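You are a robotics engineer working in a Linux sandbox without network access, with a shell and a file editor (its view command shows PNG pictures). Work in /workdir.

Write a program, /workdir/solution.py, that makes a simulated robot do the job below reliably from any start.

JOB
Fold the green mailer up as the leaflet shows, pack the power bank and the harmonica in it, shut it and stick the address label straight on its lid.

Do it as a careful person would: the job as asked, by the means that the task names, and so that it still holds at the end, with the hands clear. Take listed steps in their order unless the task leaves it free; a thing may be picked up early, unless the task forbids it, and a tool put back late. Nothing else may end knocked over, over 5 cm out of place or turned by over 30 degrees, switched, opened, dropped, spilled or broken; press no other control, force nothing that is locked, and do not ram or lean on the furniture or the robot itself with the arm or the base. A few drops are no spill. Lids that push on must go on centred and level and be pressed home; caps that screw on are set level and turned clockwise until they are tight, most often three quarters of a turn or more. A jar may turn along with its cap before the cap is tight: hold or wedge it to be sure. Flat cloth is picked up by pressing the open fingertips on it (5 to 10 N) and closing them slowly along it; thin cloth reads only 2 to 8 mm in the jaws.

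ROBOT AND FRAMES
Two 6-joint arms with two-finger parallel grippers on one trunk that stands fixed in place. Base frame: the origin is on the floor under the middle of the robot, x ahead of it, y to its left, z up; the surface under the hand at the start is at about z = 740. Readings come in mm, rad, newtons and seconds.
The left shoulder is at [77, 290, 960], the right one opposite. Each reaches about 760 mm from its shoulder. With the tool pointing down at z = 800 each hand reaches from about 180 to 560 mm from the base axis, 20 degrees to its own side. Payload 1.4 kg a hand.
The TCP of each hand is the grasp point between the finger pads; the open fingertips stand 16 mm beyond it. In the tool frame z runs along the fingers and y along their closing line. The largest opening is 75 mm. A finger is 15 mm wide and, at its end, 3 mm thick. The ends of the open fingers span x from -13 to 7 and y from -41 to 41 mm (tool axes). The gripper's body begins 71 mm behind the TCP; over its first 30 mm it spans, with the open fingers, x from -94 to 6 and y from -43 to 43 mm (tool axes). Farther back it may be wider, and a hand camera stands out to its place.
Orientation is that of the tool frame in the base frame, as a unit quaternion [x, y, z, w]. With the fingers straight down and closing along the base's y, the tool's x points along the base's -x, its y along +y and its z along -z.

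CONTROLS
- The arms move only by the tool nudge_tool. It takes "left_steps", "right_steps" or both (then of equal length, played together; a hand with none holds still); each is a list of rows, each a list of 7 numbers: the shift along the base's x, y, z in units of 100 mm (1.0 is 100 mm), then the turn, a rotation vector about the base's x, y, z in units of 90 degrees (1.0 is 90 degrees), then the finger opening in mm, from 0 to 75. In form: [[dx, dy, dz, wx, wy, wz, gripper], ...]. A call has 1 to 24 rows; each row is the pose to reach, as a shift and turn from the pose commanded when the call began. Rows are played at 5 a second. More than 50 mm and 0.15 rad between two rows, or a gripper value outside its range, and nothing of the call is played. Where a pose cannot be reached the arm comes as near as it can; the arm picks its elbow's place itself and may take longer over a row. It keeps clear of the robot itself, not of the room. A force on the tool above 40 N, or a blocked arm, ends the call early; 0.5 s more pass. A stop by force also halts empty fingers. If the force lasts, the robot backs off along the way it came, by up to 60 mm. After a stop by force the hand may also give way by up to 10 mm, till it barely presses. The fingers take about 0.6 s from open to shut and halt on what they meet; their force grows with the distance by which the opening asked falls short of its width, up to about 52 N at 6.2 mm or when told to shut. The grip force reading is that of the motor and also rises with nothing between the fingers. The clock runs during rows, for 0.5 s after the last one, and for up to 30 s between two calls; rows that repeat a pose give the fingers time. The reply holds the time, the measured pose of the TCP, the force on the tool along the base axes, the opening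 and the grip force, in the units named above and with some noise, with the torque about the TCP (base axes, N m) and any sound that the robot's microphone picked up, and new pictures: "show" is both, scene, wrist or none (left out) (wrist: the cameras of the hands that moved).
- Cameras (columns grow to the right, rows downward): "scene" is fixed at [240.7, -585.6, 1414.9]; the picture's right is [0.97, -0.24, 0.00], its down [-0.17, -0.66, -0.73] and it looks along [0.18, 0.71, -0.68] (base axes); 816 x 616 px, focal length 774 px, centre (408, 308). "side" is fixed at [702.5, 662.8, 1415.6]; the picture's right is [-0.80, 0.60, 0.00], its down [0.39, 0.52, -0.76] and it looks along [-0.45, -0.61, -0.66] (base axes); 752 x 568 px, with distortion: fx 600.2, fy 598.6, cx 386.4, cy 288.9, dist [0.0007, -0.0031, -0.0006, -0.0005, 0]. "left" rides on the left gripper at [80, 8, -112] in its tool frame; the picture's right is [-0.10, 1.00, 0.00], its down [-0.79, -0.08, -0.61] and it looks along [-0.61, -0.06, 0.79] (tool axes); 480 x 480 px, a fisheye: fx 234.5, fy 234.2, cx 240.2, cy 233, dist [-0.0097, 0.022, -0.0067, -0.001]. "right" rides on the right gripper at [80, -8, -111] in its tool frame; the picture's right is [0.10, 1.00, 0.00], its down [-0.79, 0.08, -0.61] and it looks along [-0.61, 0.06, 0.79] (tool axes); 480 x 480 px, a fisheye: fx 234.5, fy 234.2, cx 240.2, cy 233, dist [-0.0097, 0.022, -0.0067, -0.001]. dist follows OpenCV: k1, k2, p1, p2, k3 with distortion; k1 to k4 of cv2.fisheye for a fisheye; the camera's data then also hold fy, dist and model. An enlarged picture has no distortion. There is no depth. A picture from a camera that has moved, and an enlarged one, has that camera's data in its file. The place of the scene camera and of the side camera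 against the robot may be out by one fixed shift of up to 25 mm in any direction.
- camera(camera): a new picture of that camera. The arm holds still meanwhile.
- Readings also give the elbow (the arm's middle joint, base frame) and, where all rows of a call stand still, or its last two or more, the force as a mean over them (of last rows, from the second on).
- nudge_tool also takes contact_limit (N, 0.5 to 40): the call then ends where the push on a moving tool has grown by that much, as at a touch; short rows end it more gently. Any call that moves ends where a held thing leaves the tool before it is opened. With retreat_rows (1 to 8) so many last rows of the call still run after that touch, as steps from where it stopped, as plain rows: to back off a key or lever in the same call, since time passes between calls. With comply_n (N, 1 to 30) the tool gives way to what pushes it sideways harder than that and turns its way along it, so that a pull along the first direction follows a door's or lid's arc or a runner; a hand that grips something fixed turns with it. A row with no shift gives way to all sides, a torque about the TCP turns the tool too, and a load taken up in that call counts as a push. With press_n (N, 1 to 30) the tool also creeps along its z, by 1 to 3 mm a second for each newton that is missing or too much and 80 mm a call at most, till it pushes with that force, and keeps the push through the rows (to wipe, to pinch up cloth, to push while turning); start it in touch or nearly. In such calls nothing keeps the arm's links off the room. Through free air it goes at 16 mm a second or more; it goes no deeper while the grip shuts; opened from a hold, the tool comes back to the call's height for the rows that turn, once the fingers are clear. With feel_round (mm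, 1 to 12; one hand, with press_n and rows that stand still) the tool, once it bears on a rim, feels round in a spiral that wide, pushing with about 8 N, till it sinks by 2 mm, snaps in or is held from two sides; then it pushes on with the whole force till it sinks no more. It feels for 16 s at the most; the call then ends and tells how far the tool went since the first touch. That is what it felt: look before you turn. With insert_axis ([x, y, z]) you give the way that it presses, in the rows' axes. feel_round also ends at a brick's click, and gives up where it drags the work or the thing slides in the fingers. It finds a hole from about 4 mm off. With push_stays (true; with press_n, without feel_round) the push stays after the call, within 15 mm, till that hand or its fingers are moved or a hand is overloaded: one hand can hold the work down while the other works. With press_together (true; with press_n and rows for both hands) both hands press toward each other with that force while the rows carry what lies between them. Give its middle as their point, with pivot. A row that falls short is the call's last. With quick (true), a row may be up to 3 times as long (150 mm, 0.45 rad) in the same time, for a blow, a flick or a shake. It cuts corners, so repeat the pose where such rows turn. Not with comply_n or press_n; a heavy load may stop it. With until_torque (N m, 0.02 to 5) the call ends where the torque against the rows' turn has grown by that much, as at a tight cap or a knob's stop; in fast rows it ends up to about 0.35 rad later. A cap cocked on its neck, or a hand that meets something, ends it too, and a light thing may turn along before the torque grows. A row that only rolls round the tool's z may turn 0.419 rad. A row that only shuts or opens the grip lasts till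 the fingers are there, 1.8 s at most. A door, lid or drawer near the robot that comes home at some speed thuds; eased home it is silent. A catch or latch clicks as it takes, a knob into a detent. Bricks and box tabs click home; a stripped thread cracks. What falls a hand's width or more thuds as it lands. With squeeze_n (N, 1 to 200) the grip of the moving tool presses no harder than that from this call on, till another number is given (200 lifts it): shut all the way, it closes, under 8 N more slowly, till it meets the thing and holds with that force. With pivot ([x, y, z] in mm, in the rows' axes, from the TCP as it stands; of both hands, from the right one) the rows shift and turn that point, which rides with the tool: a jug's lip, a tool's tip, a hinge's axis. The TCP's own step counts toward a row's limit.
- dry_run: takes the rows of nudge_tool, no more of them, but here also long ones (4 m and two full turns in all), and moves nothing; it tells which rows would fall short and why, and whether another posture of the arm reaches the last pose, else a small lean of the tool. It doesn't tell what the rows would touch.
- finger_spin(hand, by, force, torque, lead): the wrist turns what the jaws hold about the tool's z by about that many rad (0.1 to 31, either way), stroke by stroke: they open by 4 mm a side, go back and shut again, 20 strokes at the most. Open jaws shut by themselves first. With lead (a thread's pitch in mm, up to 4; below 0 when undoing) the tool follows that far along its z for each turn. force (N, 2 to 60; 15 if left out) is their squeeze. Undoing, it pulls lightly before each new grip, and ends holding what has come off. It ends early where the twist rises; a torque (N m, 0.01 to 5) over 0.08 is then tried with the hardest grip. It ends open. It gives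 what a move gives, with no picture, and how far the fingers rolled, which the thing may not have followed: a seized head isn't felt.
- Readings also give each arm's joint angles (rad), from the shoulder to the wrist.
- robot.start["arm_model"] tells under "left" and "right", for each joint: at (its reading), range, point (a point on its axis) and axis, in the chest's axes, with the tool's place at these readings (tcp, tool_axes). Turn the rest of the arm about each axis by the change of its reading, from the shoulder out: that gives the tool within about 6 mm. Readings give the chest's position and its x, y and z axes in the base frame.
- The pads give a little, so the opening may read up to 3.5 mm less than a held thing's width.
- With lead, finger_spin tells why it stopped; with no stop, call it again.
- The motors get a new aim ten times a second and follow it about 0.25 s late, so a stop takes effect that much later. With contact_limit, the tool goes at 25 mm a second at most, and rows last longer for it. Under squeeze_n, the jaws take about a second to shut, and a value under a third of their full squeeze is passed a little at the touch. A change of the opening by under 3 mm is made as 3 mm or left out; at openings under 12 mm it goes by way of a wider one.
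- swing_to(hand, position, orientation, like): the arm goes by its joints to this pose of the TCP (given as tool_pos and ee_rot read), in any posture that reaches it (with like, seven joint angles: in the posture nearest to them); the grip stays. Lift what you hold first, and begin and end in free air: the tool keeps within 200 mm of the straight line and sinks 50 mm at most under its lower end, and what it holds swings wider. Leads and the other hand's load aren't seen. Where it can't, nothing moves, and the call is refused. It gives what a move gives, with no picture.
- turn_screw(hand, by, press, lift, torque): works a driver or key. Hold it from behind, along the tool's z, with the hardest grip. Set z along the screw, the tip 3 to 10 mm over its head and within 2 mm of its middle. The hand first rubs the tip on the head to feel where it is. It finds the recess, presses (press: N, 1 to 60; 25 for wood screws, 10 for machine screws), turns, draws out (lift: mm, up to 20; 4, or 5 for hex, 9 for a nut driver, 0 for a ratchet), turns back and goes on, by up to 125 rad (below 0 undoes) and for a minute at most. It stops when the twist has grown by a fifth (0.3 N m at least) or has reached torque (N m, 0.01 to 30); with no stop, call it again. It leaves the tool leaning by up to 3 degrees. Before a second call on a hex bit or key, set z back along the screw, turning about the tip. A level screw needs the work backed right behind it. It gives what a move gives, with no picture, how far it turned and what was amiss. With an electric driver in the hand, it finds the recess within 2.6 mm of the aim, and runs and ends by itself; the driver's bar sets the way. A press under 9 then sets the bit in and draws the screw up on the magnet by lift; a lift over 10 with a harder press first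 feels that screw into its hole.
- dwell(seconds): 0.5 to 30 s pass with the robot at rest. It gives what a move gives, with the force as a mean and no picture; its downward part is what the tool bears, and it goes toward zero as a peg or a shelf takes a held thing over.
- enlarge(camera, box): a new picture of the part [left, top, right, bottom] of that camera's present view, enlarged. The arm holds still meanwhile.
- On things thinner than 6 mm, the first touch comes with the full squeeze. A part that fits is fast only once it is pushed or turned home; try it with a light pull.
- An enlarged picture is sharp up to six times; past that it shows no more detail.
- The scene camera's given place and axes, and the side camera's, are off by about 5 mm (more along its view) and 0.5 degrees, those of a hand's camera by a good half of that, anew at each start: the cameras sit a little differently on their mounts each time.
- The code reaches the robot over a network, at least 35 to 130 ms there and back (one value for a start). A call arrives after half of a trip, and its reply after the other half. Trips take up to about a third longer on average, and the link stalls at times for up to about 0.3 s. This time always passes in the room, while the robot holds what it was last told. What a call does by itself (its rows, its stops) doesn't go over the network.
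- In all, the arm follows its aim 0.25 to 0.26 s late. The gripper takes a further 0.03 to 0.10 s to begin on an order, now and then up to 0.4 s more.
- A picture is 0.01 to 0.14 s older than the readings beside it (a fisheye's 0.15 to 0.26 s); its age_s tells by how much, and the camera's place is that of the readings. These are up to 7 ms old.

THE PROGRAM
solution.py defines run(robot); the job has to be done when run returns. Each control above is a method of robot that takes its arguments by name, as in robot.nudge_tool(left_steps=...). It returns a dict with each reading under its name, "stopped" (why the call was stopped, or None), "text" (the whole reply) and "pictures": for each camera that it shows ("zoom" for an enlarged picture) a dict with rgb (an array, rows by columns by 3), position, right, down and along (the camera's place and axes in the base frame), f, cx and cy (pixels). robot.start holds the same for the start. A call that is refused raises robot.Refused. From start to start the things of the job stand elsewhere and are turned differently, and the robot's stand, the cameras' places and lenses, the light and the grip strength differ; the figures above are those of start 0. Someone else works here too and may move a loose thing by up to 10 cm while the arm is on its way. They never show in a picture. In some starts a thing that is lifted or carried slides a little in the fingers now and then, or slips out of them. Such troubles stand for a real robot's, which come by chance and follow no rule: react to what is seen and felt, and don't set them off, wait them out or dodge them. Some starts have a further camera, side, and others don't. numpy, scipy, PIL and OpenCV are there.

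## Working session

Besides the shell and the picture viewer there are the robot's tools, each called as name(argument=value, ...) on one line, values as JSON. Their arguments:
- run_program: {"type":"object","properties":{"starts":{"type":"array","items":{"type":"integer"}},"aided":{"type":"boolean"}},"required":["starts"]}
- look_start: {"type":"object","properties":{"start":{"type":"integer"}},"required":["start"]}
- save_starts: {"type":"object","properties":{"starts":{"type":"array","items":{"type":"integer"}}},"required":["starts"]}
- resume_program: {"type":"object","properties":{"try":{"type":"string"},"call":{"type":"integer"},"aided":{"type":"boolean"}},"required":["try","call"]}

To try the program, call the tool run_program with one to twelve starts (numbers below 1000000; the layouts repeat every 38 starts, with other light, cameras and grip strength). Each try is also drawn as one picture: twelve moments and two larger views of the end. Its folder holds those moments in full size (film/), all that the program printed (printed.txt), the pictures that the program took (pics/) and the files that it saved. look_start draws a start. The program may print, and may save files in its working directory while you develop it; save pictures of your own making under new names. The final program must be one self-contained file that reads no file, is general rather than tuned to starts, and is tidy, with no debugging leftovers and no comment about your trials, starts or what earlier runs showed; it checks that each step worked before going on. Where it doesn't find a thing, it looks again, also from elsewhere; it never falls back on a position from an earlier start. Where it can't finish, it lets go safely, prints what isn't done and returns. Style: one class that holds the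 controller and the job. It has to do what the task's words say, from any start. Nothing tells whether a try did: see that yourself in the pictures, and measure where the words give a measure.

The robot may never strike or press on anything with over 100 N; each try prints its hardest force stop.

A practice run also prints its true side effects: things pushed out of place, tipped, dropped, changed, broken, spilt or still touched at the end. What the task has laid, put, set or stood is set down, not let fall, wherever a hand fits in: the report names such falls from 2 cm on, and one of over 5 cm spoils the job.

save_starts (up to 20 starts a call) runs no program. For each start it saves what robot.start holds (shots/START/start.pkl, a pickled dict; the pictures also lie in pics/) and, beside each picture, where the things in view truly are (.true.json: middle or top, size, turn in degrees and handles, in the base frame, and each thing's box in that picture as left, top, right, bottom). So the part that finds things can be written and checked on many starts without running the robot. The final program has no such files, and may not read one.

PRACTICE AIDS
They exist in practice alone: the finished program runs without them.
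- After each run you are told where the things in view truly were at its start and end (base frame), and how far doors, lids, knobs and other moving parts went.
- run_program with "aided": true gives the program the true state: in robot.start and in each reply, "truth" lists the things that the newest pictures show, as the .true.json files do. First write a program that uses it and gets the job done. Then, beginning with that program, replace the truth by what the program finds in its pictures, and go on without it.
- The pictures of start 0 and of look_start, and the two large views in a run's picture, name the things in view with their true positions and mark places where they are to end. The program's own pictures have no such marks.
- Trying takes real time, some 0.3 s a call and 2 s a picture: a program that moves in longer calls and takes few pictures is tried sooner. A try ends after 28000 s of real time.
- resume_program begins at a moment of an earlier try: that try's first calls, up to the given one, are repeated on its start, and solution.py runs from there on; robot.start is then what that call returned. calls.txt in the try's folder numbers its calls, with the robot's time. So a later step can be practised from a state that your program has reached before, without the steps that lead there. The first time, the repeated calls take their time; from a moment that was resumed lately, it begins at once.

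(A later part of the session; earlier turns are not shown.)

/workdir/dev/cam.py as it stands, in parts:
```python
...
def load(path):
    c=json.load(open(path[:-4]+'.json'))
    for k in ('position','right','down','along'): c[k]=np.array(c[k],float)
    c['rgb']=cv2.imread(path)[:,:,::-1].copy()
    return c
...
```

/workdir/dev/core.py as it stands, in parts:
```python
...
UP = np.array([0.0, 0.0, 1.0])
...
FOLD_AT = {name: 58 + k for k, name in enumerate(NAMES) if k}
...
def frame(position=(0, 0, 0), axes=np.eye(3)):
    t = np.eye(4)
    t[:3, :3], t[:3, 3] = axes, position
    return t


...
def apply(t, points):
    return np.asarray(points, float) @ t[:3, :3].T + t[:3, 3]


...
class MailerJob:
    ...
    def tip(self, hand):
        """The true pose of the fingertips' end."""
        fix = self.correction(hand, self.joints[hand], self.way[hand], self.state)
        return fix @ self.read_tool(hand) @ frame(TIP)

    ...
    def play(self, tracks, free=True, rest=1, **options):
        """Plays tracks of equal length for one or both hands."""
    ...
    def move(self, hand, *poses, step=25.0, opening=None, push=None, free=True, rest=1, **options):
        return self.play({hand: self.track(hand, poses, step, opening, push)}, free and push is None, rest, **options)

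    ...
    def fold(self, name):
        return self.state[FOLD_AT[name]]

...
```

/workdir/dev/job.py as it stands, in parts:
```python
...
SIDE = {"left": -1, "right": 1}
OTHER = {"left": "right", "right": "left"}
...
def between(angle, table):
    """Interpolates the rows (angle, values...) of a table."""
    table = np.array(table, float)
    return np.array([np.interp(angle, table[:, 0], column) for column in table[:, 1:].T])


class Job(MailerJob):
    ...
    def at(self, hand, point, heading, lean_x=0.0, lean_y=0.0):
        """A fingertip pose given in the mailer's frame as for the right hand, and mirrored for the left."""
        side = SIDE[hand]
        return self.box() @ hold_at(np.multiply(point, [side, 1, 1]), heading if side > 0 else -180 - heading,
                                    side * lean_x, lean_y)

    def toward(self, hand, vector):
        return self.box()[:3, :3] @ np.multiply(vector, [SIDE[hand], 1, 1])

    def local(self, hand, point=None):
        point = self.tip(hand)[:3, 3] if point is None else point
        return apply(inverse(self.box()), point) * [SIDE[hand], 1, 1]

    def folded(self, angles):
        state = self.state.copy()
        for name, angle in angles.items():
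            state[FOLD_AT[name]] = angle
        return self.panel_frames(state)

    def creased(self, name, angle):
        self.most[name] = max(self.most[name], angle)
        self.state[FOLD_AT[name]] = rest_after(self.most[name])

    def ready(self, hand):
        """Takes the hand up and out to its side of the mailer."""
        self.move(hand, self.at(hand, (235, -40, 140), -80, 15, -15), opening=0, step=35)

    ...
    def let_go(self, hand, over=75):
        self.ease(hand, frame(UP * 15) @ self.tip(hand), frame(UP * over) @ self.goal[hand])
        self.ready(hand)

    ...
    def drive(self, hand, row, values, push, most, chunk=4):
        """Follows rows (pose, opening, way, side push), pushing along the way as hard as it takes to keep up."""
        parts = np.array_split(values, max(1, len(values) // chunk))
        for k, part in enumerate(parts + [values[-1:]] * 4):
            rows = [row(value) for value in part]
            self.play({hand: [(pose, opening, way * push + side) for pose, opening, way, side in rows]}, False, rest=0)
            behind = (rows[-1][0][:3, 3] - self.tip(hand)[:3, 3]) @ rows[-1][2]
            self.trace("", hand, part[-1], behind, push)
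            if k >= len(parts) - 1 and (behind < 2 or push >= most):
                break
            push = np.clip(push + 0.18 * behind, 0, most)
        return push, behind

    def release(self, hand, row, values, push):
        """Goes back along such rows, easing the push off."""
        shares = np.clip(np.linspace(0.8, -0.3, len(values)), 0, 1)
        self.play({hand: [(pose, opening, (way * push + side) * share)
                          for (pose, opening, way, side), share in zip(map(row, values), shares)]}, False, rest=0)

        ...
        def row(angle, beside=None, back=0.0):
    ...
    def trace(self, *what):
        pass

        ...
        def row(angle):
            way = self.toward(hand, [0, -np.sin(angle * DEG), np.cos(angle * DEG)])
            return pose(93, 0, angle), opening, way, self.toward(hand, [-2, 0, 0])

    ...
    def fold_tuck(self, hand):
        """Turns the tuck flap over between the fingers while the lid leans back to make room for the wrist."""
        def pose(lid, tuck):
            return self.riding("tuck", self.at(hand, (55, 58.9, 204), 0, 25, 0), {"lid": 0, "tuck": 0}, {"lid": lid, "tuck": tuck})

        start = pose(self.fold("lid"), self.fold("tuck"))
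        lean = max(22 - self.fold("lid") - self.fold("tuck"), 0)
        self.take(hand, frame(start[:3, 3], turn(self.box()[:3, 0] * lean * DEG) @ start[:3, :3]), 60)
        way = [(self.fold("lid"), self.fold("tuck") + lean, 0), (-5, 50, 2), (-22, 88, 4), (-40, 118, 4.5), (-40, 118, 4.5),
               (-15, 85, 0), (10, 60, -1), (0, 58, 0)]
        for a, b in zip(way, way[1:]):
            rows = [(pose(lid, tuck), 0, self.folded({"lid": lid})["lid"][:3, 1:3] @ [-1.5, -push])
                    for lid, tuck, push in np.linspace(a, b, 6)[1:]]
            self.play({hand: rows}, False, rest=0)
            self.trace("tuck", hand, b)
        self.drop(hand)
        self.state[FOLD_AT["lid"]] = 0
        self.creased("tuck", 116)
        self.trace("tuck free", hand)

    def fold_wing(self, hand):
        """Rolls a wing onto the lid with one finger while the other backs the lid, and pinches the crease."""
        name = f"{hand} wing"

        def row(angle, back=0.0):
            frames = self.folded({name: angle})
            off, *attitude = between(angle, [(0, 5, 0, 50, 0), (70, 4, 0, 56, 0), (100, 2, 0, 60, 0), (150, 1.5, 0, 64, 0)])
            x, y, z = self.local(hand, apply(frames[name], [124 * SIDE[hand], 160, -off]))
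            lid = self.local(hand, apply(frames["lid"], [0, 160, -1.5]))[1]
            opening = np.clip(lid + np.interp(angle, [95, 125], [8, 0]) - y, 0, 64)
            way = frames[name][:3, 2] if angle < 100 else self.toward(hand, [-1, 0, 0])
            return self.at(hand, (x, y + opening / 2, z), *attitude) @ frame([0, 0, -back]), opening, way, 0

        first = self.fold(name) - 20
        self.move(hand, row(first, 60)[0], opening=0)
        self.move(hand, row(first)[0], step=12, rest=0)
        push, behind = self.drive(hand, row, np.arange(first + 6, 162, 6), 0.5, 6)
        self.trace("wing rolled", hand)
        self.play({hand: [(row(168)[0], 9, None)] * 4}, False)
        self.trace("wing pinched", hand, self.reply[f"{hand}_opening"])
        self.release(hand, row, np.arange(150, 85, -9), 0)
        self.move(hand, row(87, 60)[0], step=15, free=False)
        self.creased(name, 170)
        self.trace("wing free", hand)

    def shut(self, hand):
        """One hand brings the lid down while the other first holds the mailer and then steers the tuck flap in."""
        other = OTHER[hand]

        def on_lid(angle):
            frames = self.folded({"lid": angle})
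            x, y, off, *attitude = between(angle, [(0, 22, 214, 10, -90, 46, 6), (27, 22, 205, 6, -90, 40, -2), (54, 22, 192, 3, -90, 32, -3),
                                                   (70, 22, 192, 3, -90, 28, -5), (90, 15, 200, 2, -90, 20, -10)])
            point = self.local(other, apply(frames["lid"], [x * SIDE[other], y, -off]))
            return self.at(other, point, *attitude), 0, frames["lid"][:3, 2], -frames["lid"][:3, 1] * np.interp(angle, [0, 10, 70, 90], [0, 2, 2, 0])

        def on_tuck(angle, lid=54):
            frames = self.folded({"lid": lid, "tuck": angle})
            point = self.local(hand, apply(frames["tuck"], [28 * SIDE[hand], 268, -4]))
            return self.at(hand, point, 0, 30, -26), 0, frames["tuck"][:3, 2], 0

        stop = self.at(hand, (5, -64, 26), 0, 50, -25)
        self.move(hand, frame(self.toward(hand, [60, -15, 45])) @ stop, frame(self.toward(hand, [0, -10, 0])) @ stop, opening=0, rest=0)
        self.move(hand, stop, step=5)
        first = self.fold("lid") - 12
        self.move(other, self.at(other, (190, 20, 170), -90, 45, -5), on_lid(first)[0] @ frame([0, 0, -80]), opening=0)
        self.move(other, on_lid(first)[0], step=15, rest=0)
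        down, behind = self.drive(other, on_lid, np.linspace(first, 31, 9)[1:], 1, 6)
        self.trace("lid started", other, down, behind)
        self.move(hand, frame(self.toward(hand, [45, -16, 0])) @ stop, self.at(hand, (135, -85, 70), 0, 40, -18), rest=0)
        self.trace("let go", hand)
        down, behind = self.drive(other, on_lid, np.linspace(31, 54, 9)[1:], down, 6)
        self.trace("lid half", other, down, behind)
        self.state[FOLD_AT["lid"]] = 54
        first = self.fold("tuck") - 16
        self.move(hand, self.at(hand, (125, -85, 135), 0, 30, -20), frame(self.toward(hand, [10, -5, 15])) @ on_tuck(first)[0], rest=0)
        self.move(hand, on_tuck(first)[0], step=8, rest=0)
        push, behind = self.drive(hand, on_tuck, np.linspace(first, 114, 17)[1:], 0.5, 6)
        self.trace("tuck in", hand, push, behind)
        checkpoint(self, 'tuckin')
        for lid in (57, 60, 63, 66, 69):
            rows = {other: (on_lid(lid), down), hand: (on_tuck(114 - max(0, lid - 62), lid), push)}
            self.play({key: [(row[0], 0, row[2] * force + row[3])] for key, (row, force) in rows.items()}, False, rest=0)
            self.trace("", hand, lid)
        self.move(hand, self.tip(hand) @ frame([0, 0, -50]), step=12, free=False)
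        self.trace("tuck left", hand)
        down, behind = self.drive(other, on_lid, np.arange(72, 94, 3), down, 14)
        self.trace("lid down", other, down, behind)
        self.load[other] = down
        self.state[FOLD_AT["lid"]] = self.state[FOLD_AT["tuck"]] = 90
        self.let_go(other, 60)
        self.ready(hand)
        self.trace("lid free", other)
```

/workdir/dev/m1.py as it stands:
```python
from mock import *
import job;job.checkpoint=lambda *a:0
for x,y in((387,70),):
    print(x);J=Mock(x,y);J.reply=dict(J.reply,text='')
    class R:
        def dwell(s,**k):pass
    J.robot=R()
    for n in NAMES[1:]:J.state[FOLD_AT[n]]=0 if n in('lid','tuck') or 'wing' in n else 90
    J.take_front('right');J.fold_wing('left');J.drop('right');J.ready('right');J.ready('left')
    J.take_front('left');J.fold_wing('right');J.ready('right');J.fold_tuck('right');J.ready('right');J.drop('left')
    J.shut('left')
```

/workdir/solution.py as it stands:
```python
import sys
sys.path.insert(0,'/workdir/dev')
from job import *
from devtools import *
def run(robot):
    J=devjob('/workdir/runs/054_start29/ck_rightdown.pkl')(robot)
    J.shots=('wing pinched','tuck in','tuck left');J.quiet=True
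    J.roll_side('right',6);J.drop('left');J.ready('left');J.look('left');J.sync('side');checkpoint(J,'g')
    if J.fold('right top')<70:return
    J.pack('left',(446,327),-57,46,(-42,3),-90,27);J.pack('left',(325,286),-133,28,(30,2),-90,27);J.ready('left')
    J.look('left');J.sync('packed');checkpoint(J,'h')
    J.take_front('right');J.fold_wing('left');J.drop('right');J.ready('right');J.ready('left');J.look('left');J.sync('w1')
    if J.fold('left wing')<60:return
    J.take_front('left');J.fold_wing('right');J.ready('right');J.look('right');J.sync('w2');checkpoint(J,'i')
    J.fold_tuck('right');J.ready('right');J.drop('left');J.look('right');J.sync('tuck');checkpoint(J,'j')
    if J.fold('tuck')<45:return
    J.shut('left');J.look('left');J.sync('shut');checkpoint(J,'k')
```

resume_program(try="runs/054_start29", call=360, aided=true)

```text
start 29: the program ran to its end; ended at 922 s after 159 calls; force stops 0; side effects: none; picture: runs/056_start29/film.png
truly, at the start (base frame, mm): green mailer middle [404.0, -6.0, 741.0], turned -78.0 degrees; power bank middle [446.0, 327.0, 749.0], turned -57.0 degrees; green mailer inside top [408.0, -6.0, 743.0], turned -78.0 degrees; harmonica middle [325.0, 286.0, 749.0], turned -133.0 degrees; address label middle [359.0, -351.0, 815.0], turned -85.0 degrees; green mailer right front ear middle [345.0, -148.0, 741.0], turned to -0.0 degrees (shut 90.0, open 0.0); green mailer left inner wall middle [364.0, 186.0, 741.0], turned to 0.0 degrees (shut 90.0, open 0.0); green mailer left wall top middle [370.0, 155.0, 741.0], turned to 0.0 degrees (shut 90.0, open 0.0); green mailer front wall middle [318.0, -24.0, 741.0], turned to 0.0 degrees (shut 90.0, open 0.0); green mailer left outer wall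 middle [377.0, 123.0, 741.0], turned to -0.0 degrees (shut 90.0, open 0.0); green mailer right outer wall middle [431.0, -136.0, 741.0], turned to -0.0 degrees (shut 90.0, open 0.0); green mailer right wall top middle [438.0, -168.0, 741.0], turned to 0.0 degrees (shut 90.0, open 0.0); green mailer left back ear middle [463.0, 135.0, 741.0], turned to 0.0 degrees (shut 90.0, open 0.0); green mailer right inner wall middle [445.0, -199.0, 741.0], turned to 0.0 degrees (shut 90.0, open 0.0); green mailer left front ear middle [293.0, 99.0, 741.0], turned to -0.0 degrees (shut 90.0, open 0.0); green mailer right back ear middle [515.0, -112.0, 741.0], turned to 0.0 degrees (shut 90.0, open 0.0)
truly, at the end (base frame, mm): green mailer middle [319.0, 93.0, 741.0], turned -122.0 degrees; power bank middle [335.0, 135.0, 752.0], turned -32.0 degrees; green mailer inside top [322.0, 91.0, 743.0], turned -122.0 degrees; harmonica middle [305.0, 65.0, 752.0], turned 150.0 degrees; address label middle [359.0, -351.0, 815.0], turned -85.0 degrees; green mailer right lid wing middle [303.0, -31.0, 858.0], turned to 3.8 degrees (shut 90.0, open 0.0); green mailer left wall top middle [372.0, 178.0, 799.0], turned to 93.6 degrees (shut 90.0, open 0.0); green mailer left lid wing middle [395.0, 152.0, 857.0], turned to 93.2 degrees (shut 90.0, open 0.0); green mailer left outer wall middle [374.0, 181.0, 771.0], turned to 89.5 degrees (shut 90.0, open 0.0); green mailer left inner wall middle [370.0, 174.0, 771.0], turned to 85.6 degrees (shut 90.0, open 0.0); green mailer right back ear middle [292.0, -9.0, 769.0], turned to 89.5 degrees (shut 90.0, open 0.0); green mailer right wall top middle [265.0, 8.0, 799.0], turned to 92.8 degrees (shut 90.0, open 0.0); label feeder middle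 [400.0, -347.0, 777.0], turned -85.0 degrees; green mailer front wall middle [269.0, 125.0, 770.0], turned to 90.6 degrees (shut 90.0, open 0.0); green mailer tuck flap middle [343.0, 78.0, 926.0], turned to 59.8 degrees (shut 90.0, open 0.0); green mailer right outer wall middle [263.0, 6.0, 771.0], turned to 89.5 degrees (shut 90.0, open 0.0)
truly, parts that move: green mailer right front ear turns from 90 (shut) to 0 (open) degrees: -0 at the start, -0 to 90.1 on the way, 89.5 at the end; green mailer left inner wall turns from 90 (shut) to 0 (open) degrees: 0 at the start, 0 to 110.2 on the way, 85.6 at the end; green mailer left wall top turns from 90 (shut) to 0 (open) degrees: 0 at the start, 0 to 95 on the way, 93.6 at the end; green mailer front wall turns from 90 (shut) to 0 (open) degrees: 0 at the start, 0 to 91.3 on the way, 90.6 at the end; green mailer left outer wall turns from 90 (shut) to 0 (open) degrees: -0 at the start, -0 to 90.3 on the way, 89.5 at the end; green mailer right outer wall turns from 90 (shut) to 0 (open) degrees: -0 at the start, -0 to 90.4 on the way, 89.5 at the end; green mailer right wall top turns from 90 (shut) to 0 (open) degrees: 0 at the start, 0 to 99.7 on the way, 92.8 at the end; green mailer left back ear turns from 90 (shut) to 0 (open) degrees: 0 at the start, 0 to 89.8 on the way, 89.5 at the end

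packed #418 [388.0, 71.0, 741.0] -89.0 0 {'Rwing': -2.1, 'lid': -1.7}
checkpoint h call 418
#423 taken 2.6 err [ 0.2  1.4 -1.6] {Rwing:-2,lid:-1,box:(0,2,0,0)}
#433 wing rolled err [ 0.9  1.5 -0.1] {Lwing:163,box:(2,2,-1,0)}
#435 wing pinched 9.0 err [ 1.0  3.9 -0.0] {Lwing:170,box:(2,2,-1,0)}
#437 wing free err [-0.8  1.0  0.1] {Lwing:94,box:(2,2,-1,0)}
w1 #443 [389.0, 69.0, 741.0] -89.0 0 {'Rwing': -2.0, 'Lwing': 93.6, 'lid': 0.6}
#448 taken 2.6 err [0.1 0.6 0.7] {Lwing:94,Rwing:-2}
#458 wing rolled err [-3.7 10.2 10.5] {Rwing:20,lid:9,Lwing:94,box:(0,-1,0,2)}
#460 wing pinched 9.9 err [-0.7  8.0  7.5] {Rwing:20,lid:9,Lwing:94}
#462 wing free err [ 1.4  4.7 -1.1] {Rwing:4,Lwing:94,box:(2,-3,-2,0)}
w2 #464 [386.0, 67.0, 742.0] -90.0 0 {'Lwing': 93.6, 'Rwing': 3.8}
checkpoint i call 464
#468 taken 3.7 err [-0.8 -3.7 -2.1] {tuck:16,Rwing:4,Lwing:94,box:(-1,2,0,0)}
#469 tuck [-5 50  2] err [-0.6 -3.8  0.2] {tuck:37,Rwing:4,lid:2,Lwing:94,box:(-1,2,0,0)}
#470 tuck [-22  88   4] err [-0.1  2.0  0.9] {tuck:79,Rwing:4,lid:-11,Lwing:94,box:(-1,2,0,0)}
#471 tuck [-40.0 118.0   4.5] err [-1.0  1.4  0.9] {tuck:111,Rwing:4,lid:-28,box:(-1,2,0,0)}
#472 tuck [-40.0 118.0   4.5] err [-0.3  1.7  0.7] {tuck:111,Rwing:4,lid:-28,box:(-1,2,0,0)}
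#473 tuck [-15  85   0] err [-0.8 -1.0 -2.0] {tuck:80,Rwing:4,lid:-9,Lwing:94,box:(-1,2,0,0)}
#474 tuck [10 60 -1] err [-0.0 -0.1 -5.0] {tuck:56,Rwing:4,Lwing:94,lid:12,box:(-1,2,0,0)}
#475 tuck [ 0 58  0] err [-1.0 -0.5 -2.0] {tuck:54,Rwing:4,lid:2,Lwing:94,box:(-1,2,0,0)}
#478 tuck free err [-0.7  1.2  3.2] {tuck:54,Lwing:94,Rwing:4,lid:2,box:(-1,2,0,0)}
tuck #483 [388.0, 68.0, 741.0] -90.0 0 {'Lwing': 93.5, 'lid': 2.2, 'Rwing': 3.8, 'tuck': 53.9}
checkpoint j call 483
#491 lid started 3.5 -0.1 err [  5.9   7.3 -12.0] {lid:16,Rwing:4,tuck:54,box:(3,-4,-4,10)}
#492 let go err [-0.4 15.6  7.1] {lid:6,tuck:54,Rwing:4,Lwing:93,box:(-3,-40,-28,0)}
#495 lid half 0.4 -1.3 err [ 3.6  9.4 -8.2] {lid:2,tuck:54,Lwing:93,Rwing:4,box:(-6,-48,-30,0)}
#502 tuck in 0.2 -0.7 err [0.7 0.9 0.6] {lid:2,Lwing:93,tuck:54,Rwing:4,box:(-6,-49,-30,0)}
checkpoint tuckin call 502
#509 tuck left err [0.7 0.4 1.9] {lid:2,tuck:54,Lwing:93,Rwing:4,box:(-8,-55,-30,0)}
#515 lid down 5.7 3.6 err [3.0 8.9 4.2] {lid:9,tuck:66,Lwing:93,Rwing:4,box:(-25,-65,-30,0)}
#518 lid free err [-0.4 -1.4 -1.0] {Rwing:4,Lwing:93,tuck:60,lid:2,box:(-26,-69,-32,0)}
shut #519 [319.0, 93.0, 741.0] -122.0 0 {'Rwing': 3.8, 'Lwing': 93.2, 'tuck': 59.8, 'lid': 1.6}
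checkpoint k call 519
```

```bash
cd /workdir; python3 -c "print(open('runs/056_start29/printed.txt').read()[:-1900])"
```

```text
#375 rolled err [1.5 1.7 7.5] {Rinner:82,Rtop:83,Rwing:-2,lid:-2,box:(4,-1,0,0)}
#377 pinched 8.6 679.0 err [3.3 2.7 1.6] {Rinner:105,Rtop:75,Rwing:-2,lid:-1,box:(4,-1,1,0)}
SOUND 681.0 heard: click, click
#378 drawn 9.8 2 err [  4.9  -1.6 -10.8] {Rinner:100,Rtop:81,Rwing:-2,lid:-1,box:(4,-1,1,0)}
#384 seated err [-0.2 -2.4 -9.2] {Rwing:-4,lid:-2,box:(4,-1,1,0)}
side #391 [387.0, 71.0, 741.0] -89.0 0 {'Rwing': -2.1, 'lid': -1.7}
checkpoint g call 391
#394 gripped 45.3 58.6 52.8 err [0.1 1.6 1.1] {Rwing:-2,lid:-2}
#400 laid 45.3 err [ 2.5 -3.0 -0.9] {lid:-2}
#409 gripped 27.5 29.6 65.9 err [-1.2  1.7  0.1] {Rwing:-2,lid:-2}
#413 laid 27.5 err [-0.6  0.3  1.0] {lid:-2}
packed #418 [388.0, 71.0, 741.0] -89.0 0 {'Rwing': -2.1, 'lid': -1.7}
checkpoint h call 418
#423 taken 2.6 err [ 0.2  1.4 -1.6] {Rwing:-2,lid:-1,box:(0,2,0,0)}
#433 wing rolled err [ 0.9  1.5 -0.1] {Lwing:163,box:(2,2,-1,0)}
#435 wing pinched 9.0 err [ 1.0  3.9 -0.0] {Lwing:170,box:(2,2,-1,0)}
#437 wing free err [-0.8  1.0  0.1] {Lwing:94,box:(2,2,-1,0)}
w1 #443 [389.0, 69.0, 741.0] -89.0 0 {'Rwing': -2.0, 'Lwing': 93.6, 'lid': 0.6}
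#448 taken 2.6 err [0.1 0.6 0.7] {Lwing:94,Rwing:-2}
#458 wing rolled err [-3.7 10.2 10.5] {Rwing:20,lid:9,Lwing:94,box:(0,-1,0,2)}
#460 wing pinched 9.9 err [-0.
```

```bash
cd /workdir; cd dev; python3 - <<'E'
s=open('job.py').read()
a=s.index('        parts = np.array_split(values');b=s.index('    def release(')
s=s[:a]+'''        parts = np.array_split(values, max(1, len(values) // chunk))
        for part in parts:
            rows = [row(value) for value in part]
            for _ in range(5):
                self.play({hand: [(pose, opening, way * push + side) for pose, opening, way, side in rows]}, False, rest=0)
                behind = (rows[-1][0][:3, 3] - self.tip(hand)[:3, 3]) @ rows[-1][2]
                self.trace("", hand, part[-1], behind, push)
                if push >= most or behind < 2 and part is parts[-1]:
                    break
                push, rows = np.clip(push + 0.18 * behind, 0, most), rows[-1:]
                if behind < 6 and part is not parts[-1]:
                    break
        return push, behind

'''+s[b:]
s=s.replace("[124 * SIDE[hand], 160, -off]","[np.interp(angle, [60, 120], [129, 124]) * SIDE[hand], 161, -off]")
s=s.replace("np.arange(first + 6, 162, 6), 0.5, 6)","np.r_[np.arange(first + 5, 40, 4), np.arange(42, 162, 7)], 2.5, 6)")
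s=s.replace("(-22, 88, 4), (-40, 118, 4.5), (-40, 118, 4.5),\n               (-15, 85, 0), (10, 60, -1), (0, 58, 0)]","(-22, 88, 4.5), (-40, 116, 6), (-52, 130, 6),\n               (-15, 85, 0), (10, 64, -1), (0, 62, 0)]").replace('self.creased("tuck", 116)','self.creased("tuck", 116)')
a=s.index('    def shut(')
s=s[:a]+'''    def shut(self, hand):
        """One hand draws the lid down by the tuck flap and steers the flap in, while the other bears on the lid."""
        other = OTHER[hand]

        def on_lid(angle, off=2.5):
            frames = self.folded({"lid": angle})
            x, y, *attitude = between(angle, [(50, 25, 196, -90, 34, -3), (70, 25, 196, -90, 28, -5), (90, 15, 200, -90, 20, -10)])
            point = self.local(other, apply(frames["lid"], [x * SIDE[other], y, -off]))
            return self.at(other, point, *attitude), 0, frames["lid"][:3, 2], -1.5 * frames["lid"][:3, 1] * (angle < 80)

        def on_tuck(lid, tuck, out, off=3.0):
            frames = self.folded({"lid": lid, "tuck": tuck})
            point = self.local(hand, apply(frames["tuck"], [np.interp(out, [20, 40], [10, 25]) * SIDE[hand], 231.2 + out, -off]))
            return self.at(hand, point, 0, 30, -24), 0, frames["tuck"][:3, 2], 0

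        def drawing(lid):
            pose, _, way, _ = on_tuck(lid, rest + 3, 20)
            return pose, 0, way, -UP * np.interp(lid, [15, 35], [2.5, 0])

        rest, first = self.fold("tuck"), self.fold("lid")
        self.move(hand, self.at(hand, (150, 10, 205), 0, 30, -24), on_tuck(first, rest, 20, 35)[0], opening=0, rest=0)
        self.move(hand, on_tuck(first, rest, 20, 10)[0], step=8)
        push, behind = self.drive(hand, drawing, np.linspace(first, 50, 16), 1.5, 5)
        self.trace("lid drawn", hand, push, behind)
        self.move(other, self.at(other, (150, 0, 160), -90, 34, -3), on_lid(50, 35)[0], opening=0, rest=0)
        self.move(other, on_lid(50, 12)[0], step=8)
        down = 3.0
        self.play({other: [(pose, 0, way * down * share + side * share) for share, (pose, _, way, side) in
                           zip((0.3, 0.6, 1), (on_lid(50, 7), on_lid(50), on_lid(50)))]}, False)
        self.trace("lid held", other)
        self.state[FOLD_AT["lid"]] = 50
        self.move(hand, on_tuck(50, rest, 22, 10)[0], on_tuck(50, rest, 42, 9)[0], step=6, free=False, rest=0)
        self.trace("moved out", hand)
        push, behind = self.drive(hand, lambda angle: on_tuck(50, angle, np.interp(angle, [70, 105], [42, 36])),
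                                  np.linspace(rest, 114, 16), 1.5, 6)
        self.trace("tuck in", hand, push, behind)
        for lids in ((53, 56, 59), (62, 65), (67, 69)):
            tracks = {other: [(on_lid(lid), down + 1) for lid in lids],
                      hand: [(on_tuck(lid, 114 - max(0, lid - 60), 36), push) for lid in lids]}
            self.play({key: [(row[0], 0, row[2] * force + row[3]) for row, force in track] for key, track in tracks.items()}, False, rest=0)
            self.trace("both", other, lids[-1])
        self.goal[hand] = self.tip(hand)
        self.move(hand, frame(self.toward(hand, [0, -14, 8])) @ self.goal[hand], self.goal[hand] @ frame([0, 0, -70]), step=8, free=False)
        self.trace("tuck left", hand)
        down, behind = self.drive(other, on_lid, np.arange(72, 94, 3), down + 1, 14)
        self.trace("lid down", other, down, behind)
        self.load[other] = down
        self.state[FOLD_AT["lid"]] = self.state[FOLD_AT["tuck"]] = 90
        self.let_go(other, 60)
        self.ready(hand)
        self.trace("lid free", other)
'''
open('job.py','w').write(s)
E
sed -i "s/J.drop('left')$/J.drop('left');J.ready('left')/; s/J.shut('left')/J.shut('right')/" m1.py; python3 m1.py | grep "shut\|fold_tuck.*\(J\|reach\|plat\|arms\)"
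cd ..; sed -i "s/J.drop('left');J.look('right');J.sync('tuck')/J.drop('left');J.ready('left');J.look('right');J.sync('tuck')/; s/J.shut('left')/J.shut('right')/; s/if J.fold('tuck')<45:return/if J.fold('tuck')<45 or J.fold('right wing')<80:return/" solution.py
```

```text
  shut:536 l:lid -4 ([-39,8,-45],[46,17,141])
  shut:536 l:tuck -9 ([-6,-12,-62],[46,17,141])
  shut:536 l:left wing 1 ([-27,4,-28],[67,14,145])
  shut:537 l:lid -9 ([-48,10,-54],[25,11,125])
  shut:537 l:tuck -12 ([-19,-12,-62],[25,16,131])
  shut:537 l:left wing -1 ([-53,36,-81],[25,11,125])
  shut:554 r:tuck -10 ([-4,-10,-54],[22,-59,68])
```

```bash
cd /workdir; cat solution.py; wc -l dev/*.py; ls runs | tail -5
```

```text
import sys
sys.path.insert(0,'/workdir/dev')
from job import *
from devtools import *
def run(robot):
    J=devjob('/workdir/runs/054_start29/ck_rightdown.pkl')(robot)
    J.shots=('wing pinched','tuck in','tuck left');J.quiet=True
    J.roll_side('right',6);J.drop('left');J.ready('left');J.look('left');J.sync('side');checkpoint(J,'g')
    if J.fold('right top')<70:return
    J.pack('left',(446,327),-57,46,(-42,3),-90,27);J.pack('left',(325,286),-133,28,(30,2),-90,27);J.ready('left')
    J.look('left');J.sync('packed');checkpoint(J,'h')
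    J.take_front('right');J.fold_wing('left');J.drop('right');J.ready('right');J.ready('left');J.look('left');J.sync('w1')
    if J.fold('left wing')<60:return
    J.take_front('left');J.fold_wing('right');J.ready('right');J.look('right');J.sync('w2');checkpoint(J,'i')
    J.fold_tuck('right');J.ready('right');J.drop('left');J.ready('left');J.look('right');J.sync('tuck');checkpoint(J,'j')
    if J.fold('tuck')<45 or J.fold('right wing')<80:return
    J.shut('right');J.look('left');J.sync('shut');checkpoint(J,'k')
   27 dev/cam.py
  589 dev/core.py
   99 dev/devtools.py
   51 dev/flat.py
  562 dev/job.py
   38 dev/kin.py
   18 dev/lay.py
    3 dev/leaf.py
   11 dev/m1.py
   54 dev/mock.py
   17 dev/mont.py
   11 dev/o1.py
   25 dev/o2.py
   57 dev/opt.py
   11 dev/summ.py
    7 dev/t1.py
   20 dev/t10.py
   18 dev/t11.py
   17 dev/t12.py
   16 dev/t13.py
   18 dev/t2.py
   16 dev/t3.py
   28 dev/t4.py
   33 dev/t5.py
   22 dev/t6.py
   35 dev/t7.py
   18 dev/t8.py
   16 dev/t9.py
 1837 total
052_start29
053_start29
054_start29
055_start29
056_start29
```

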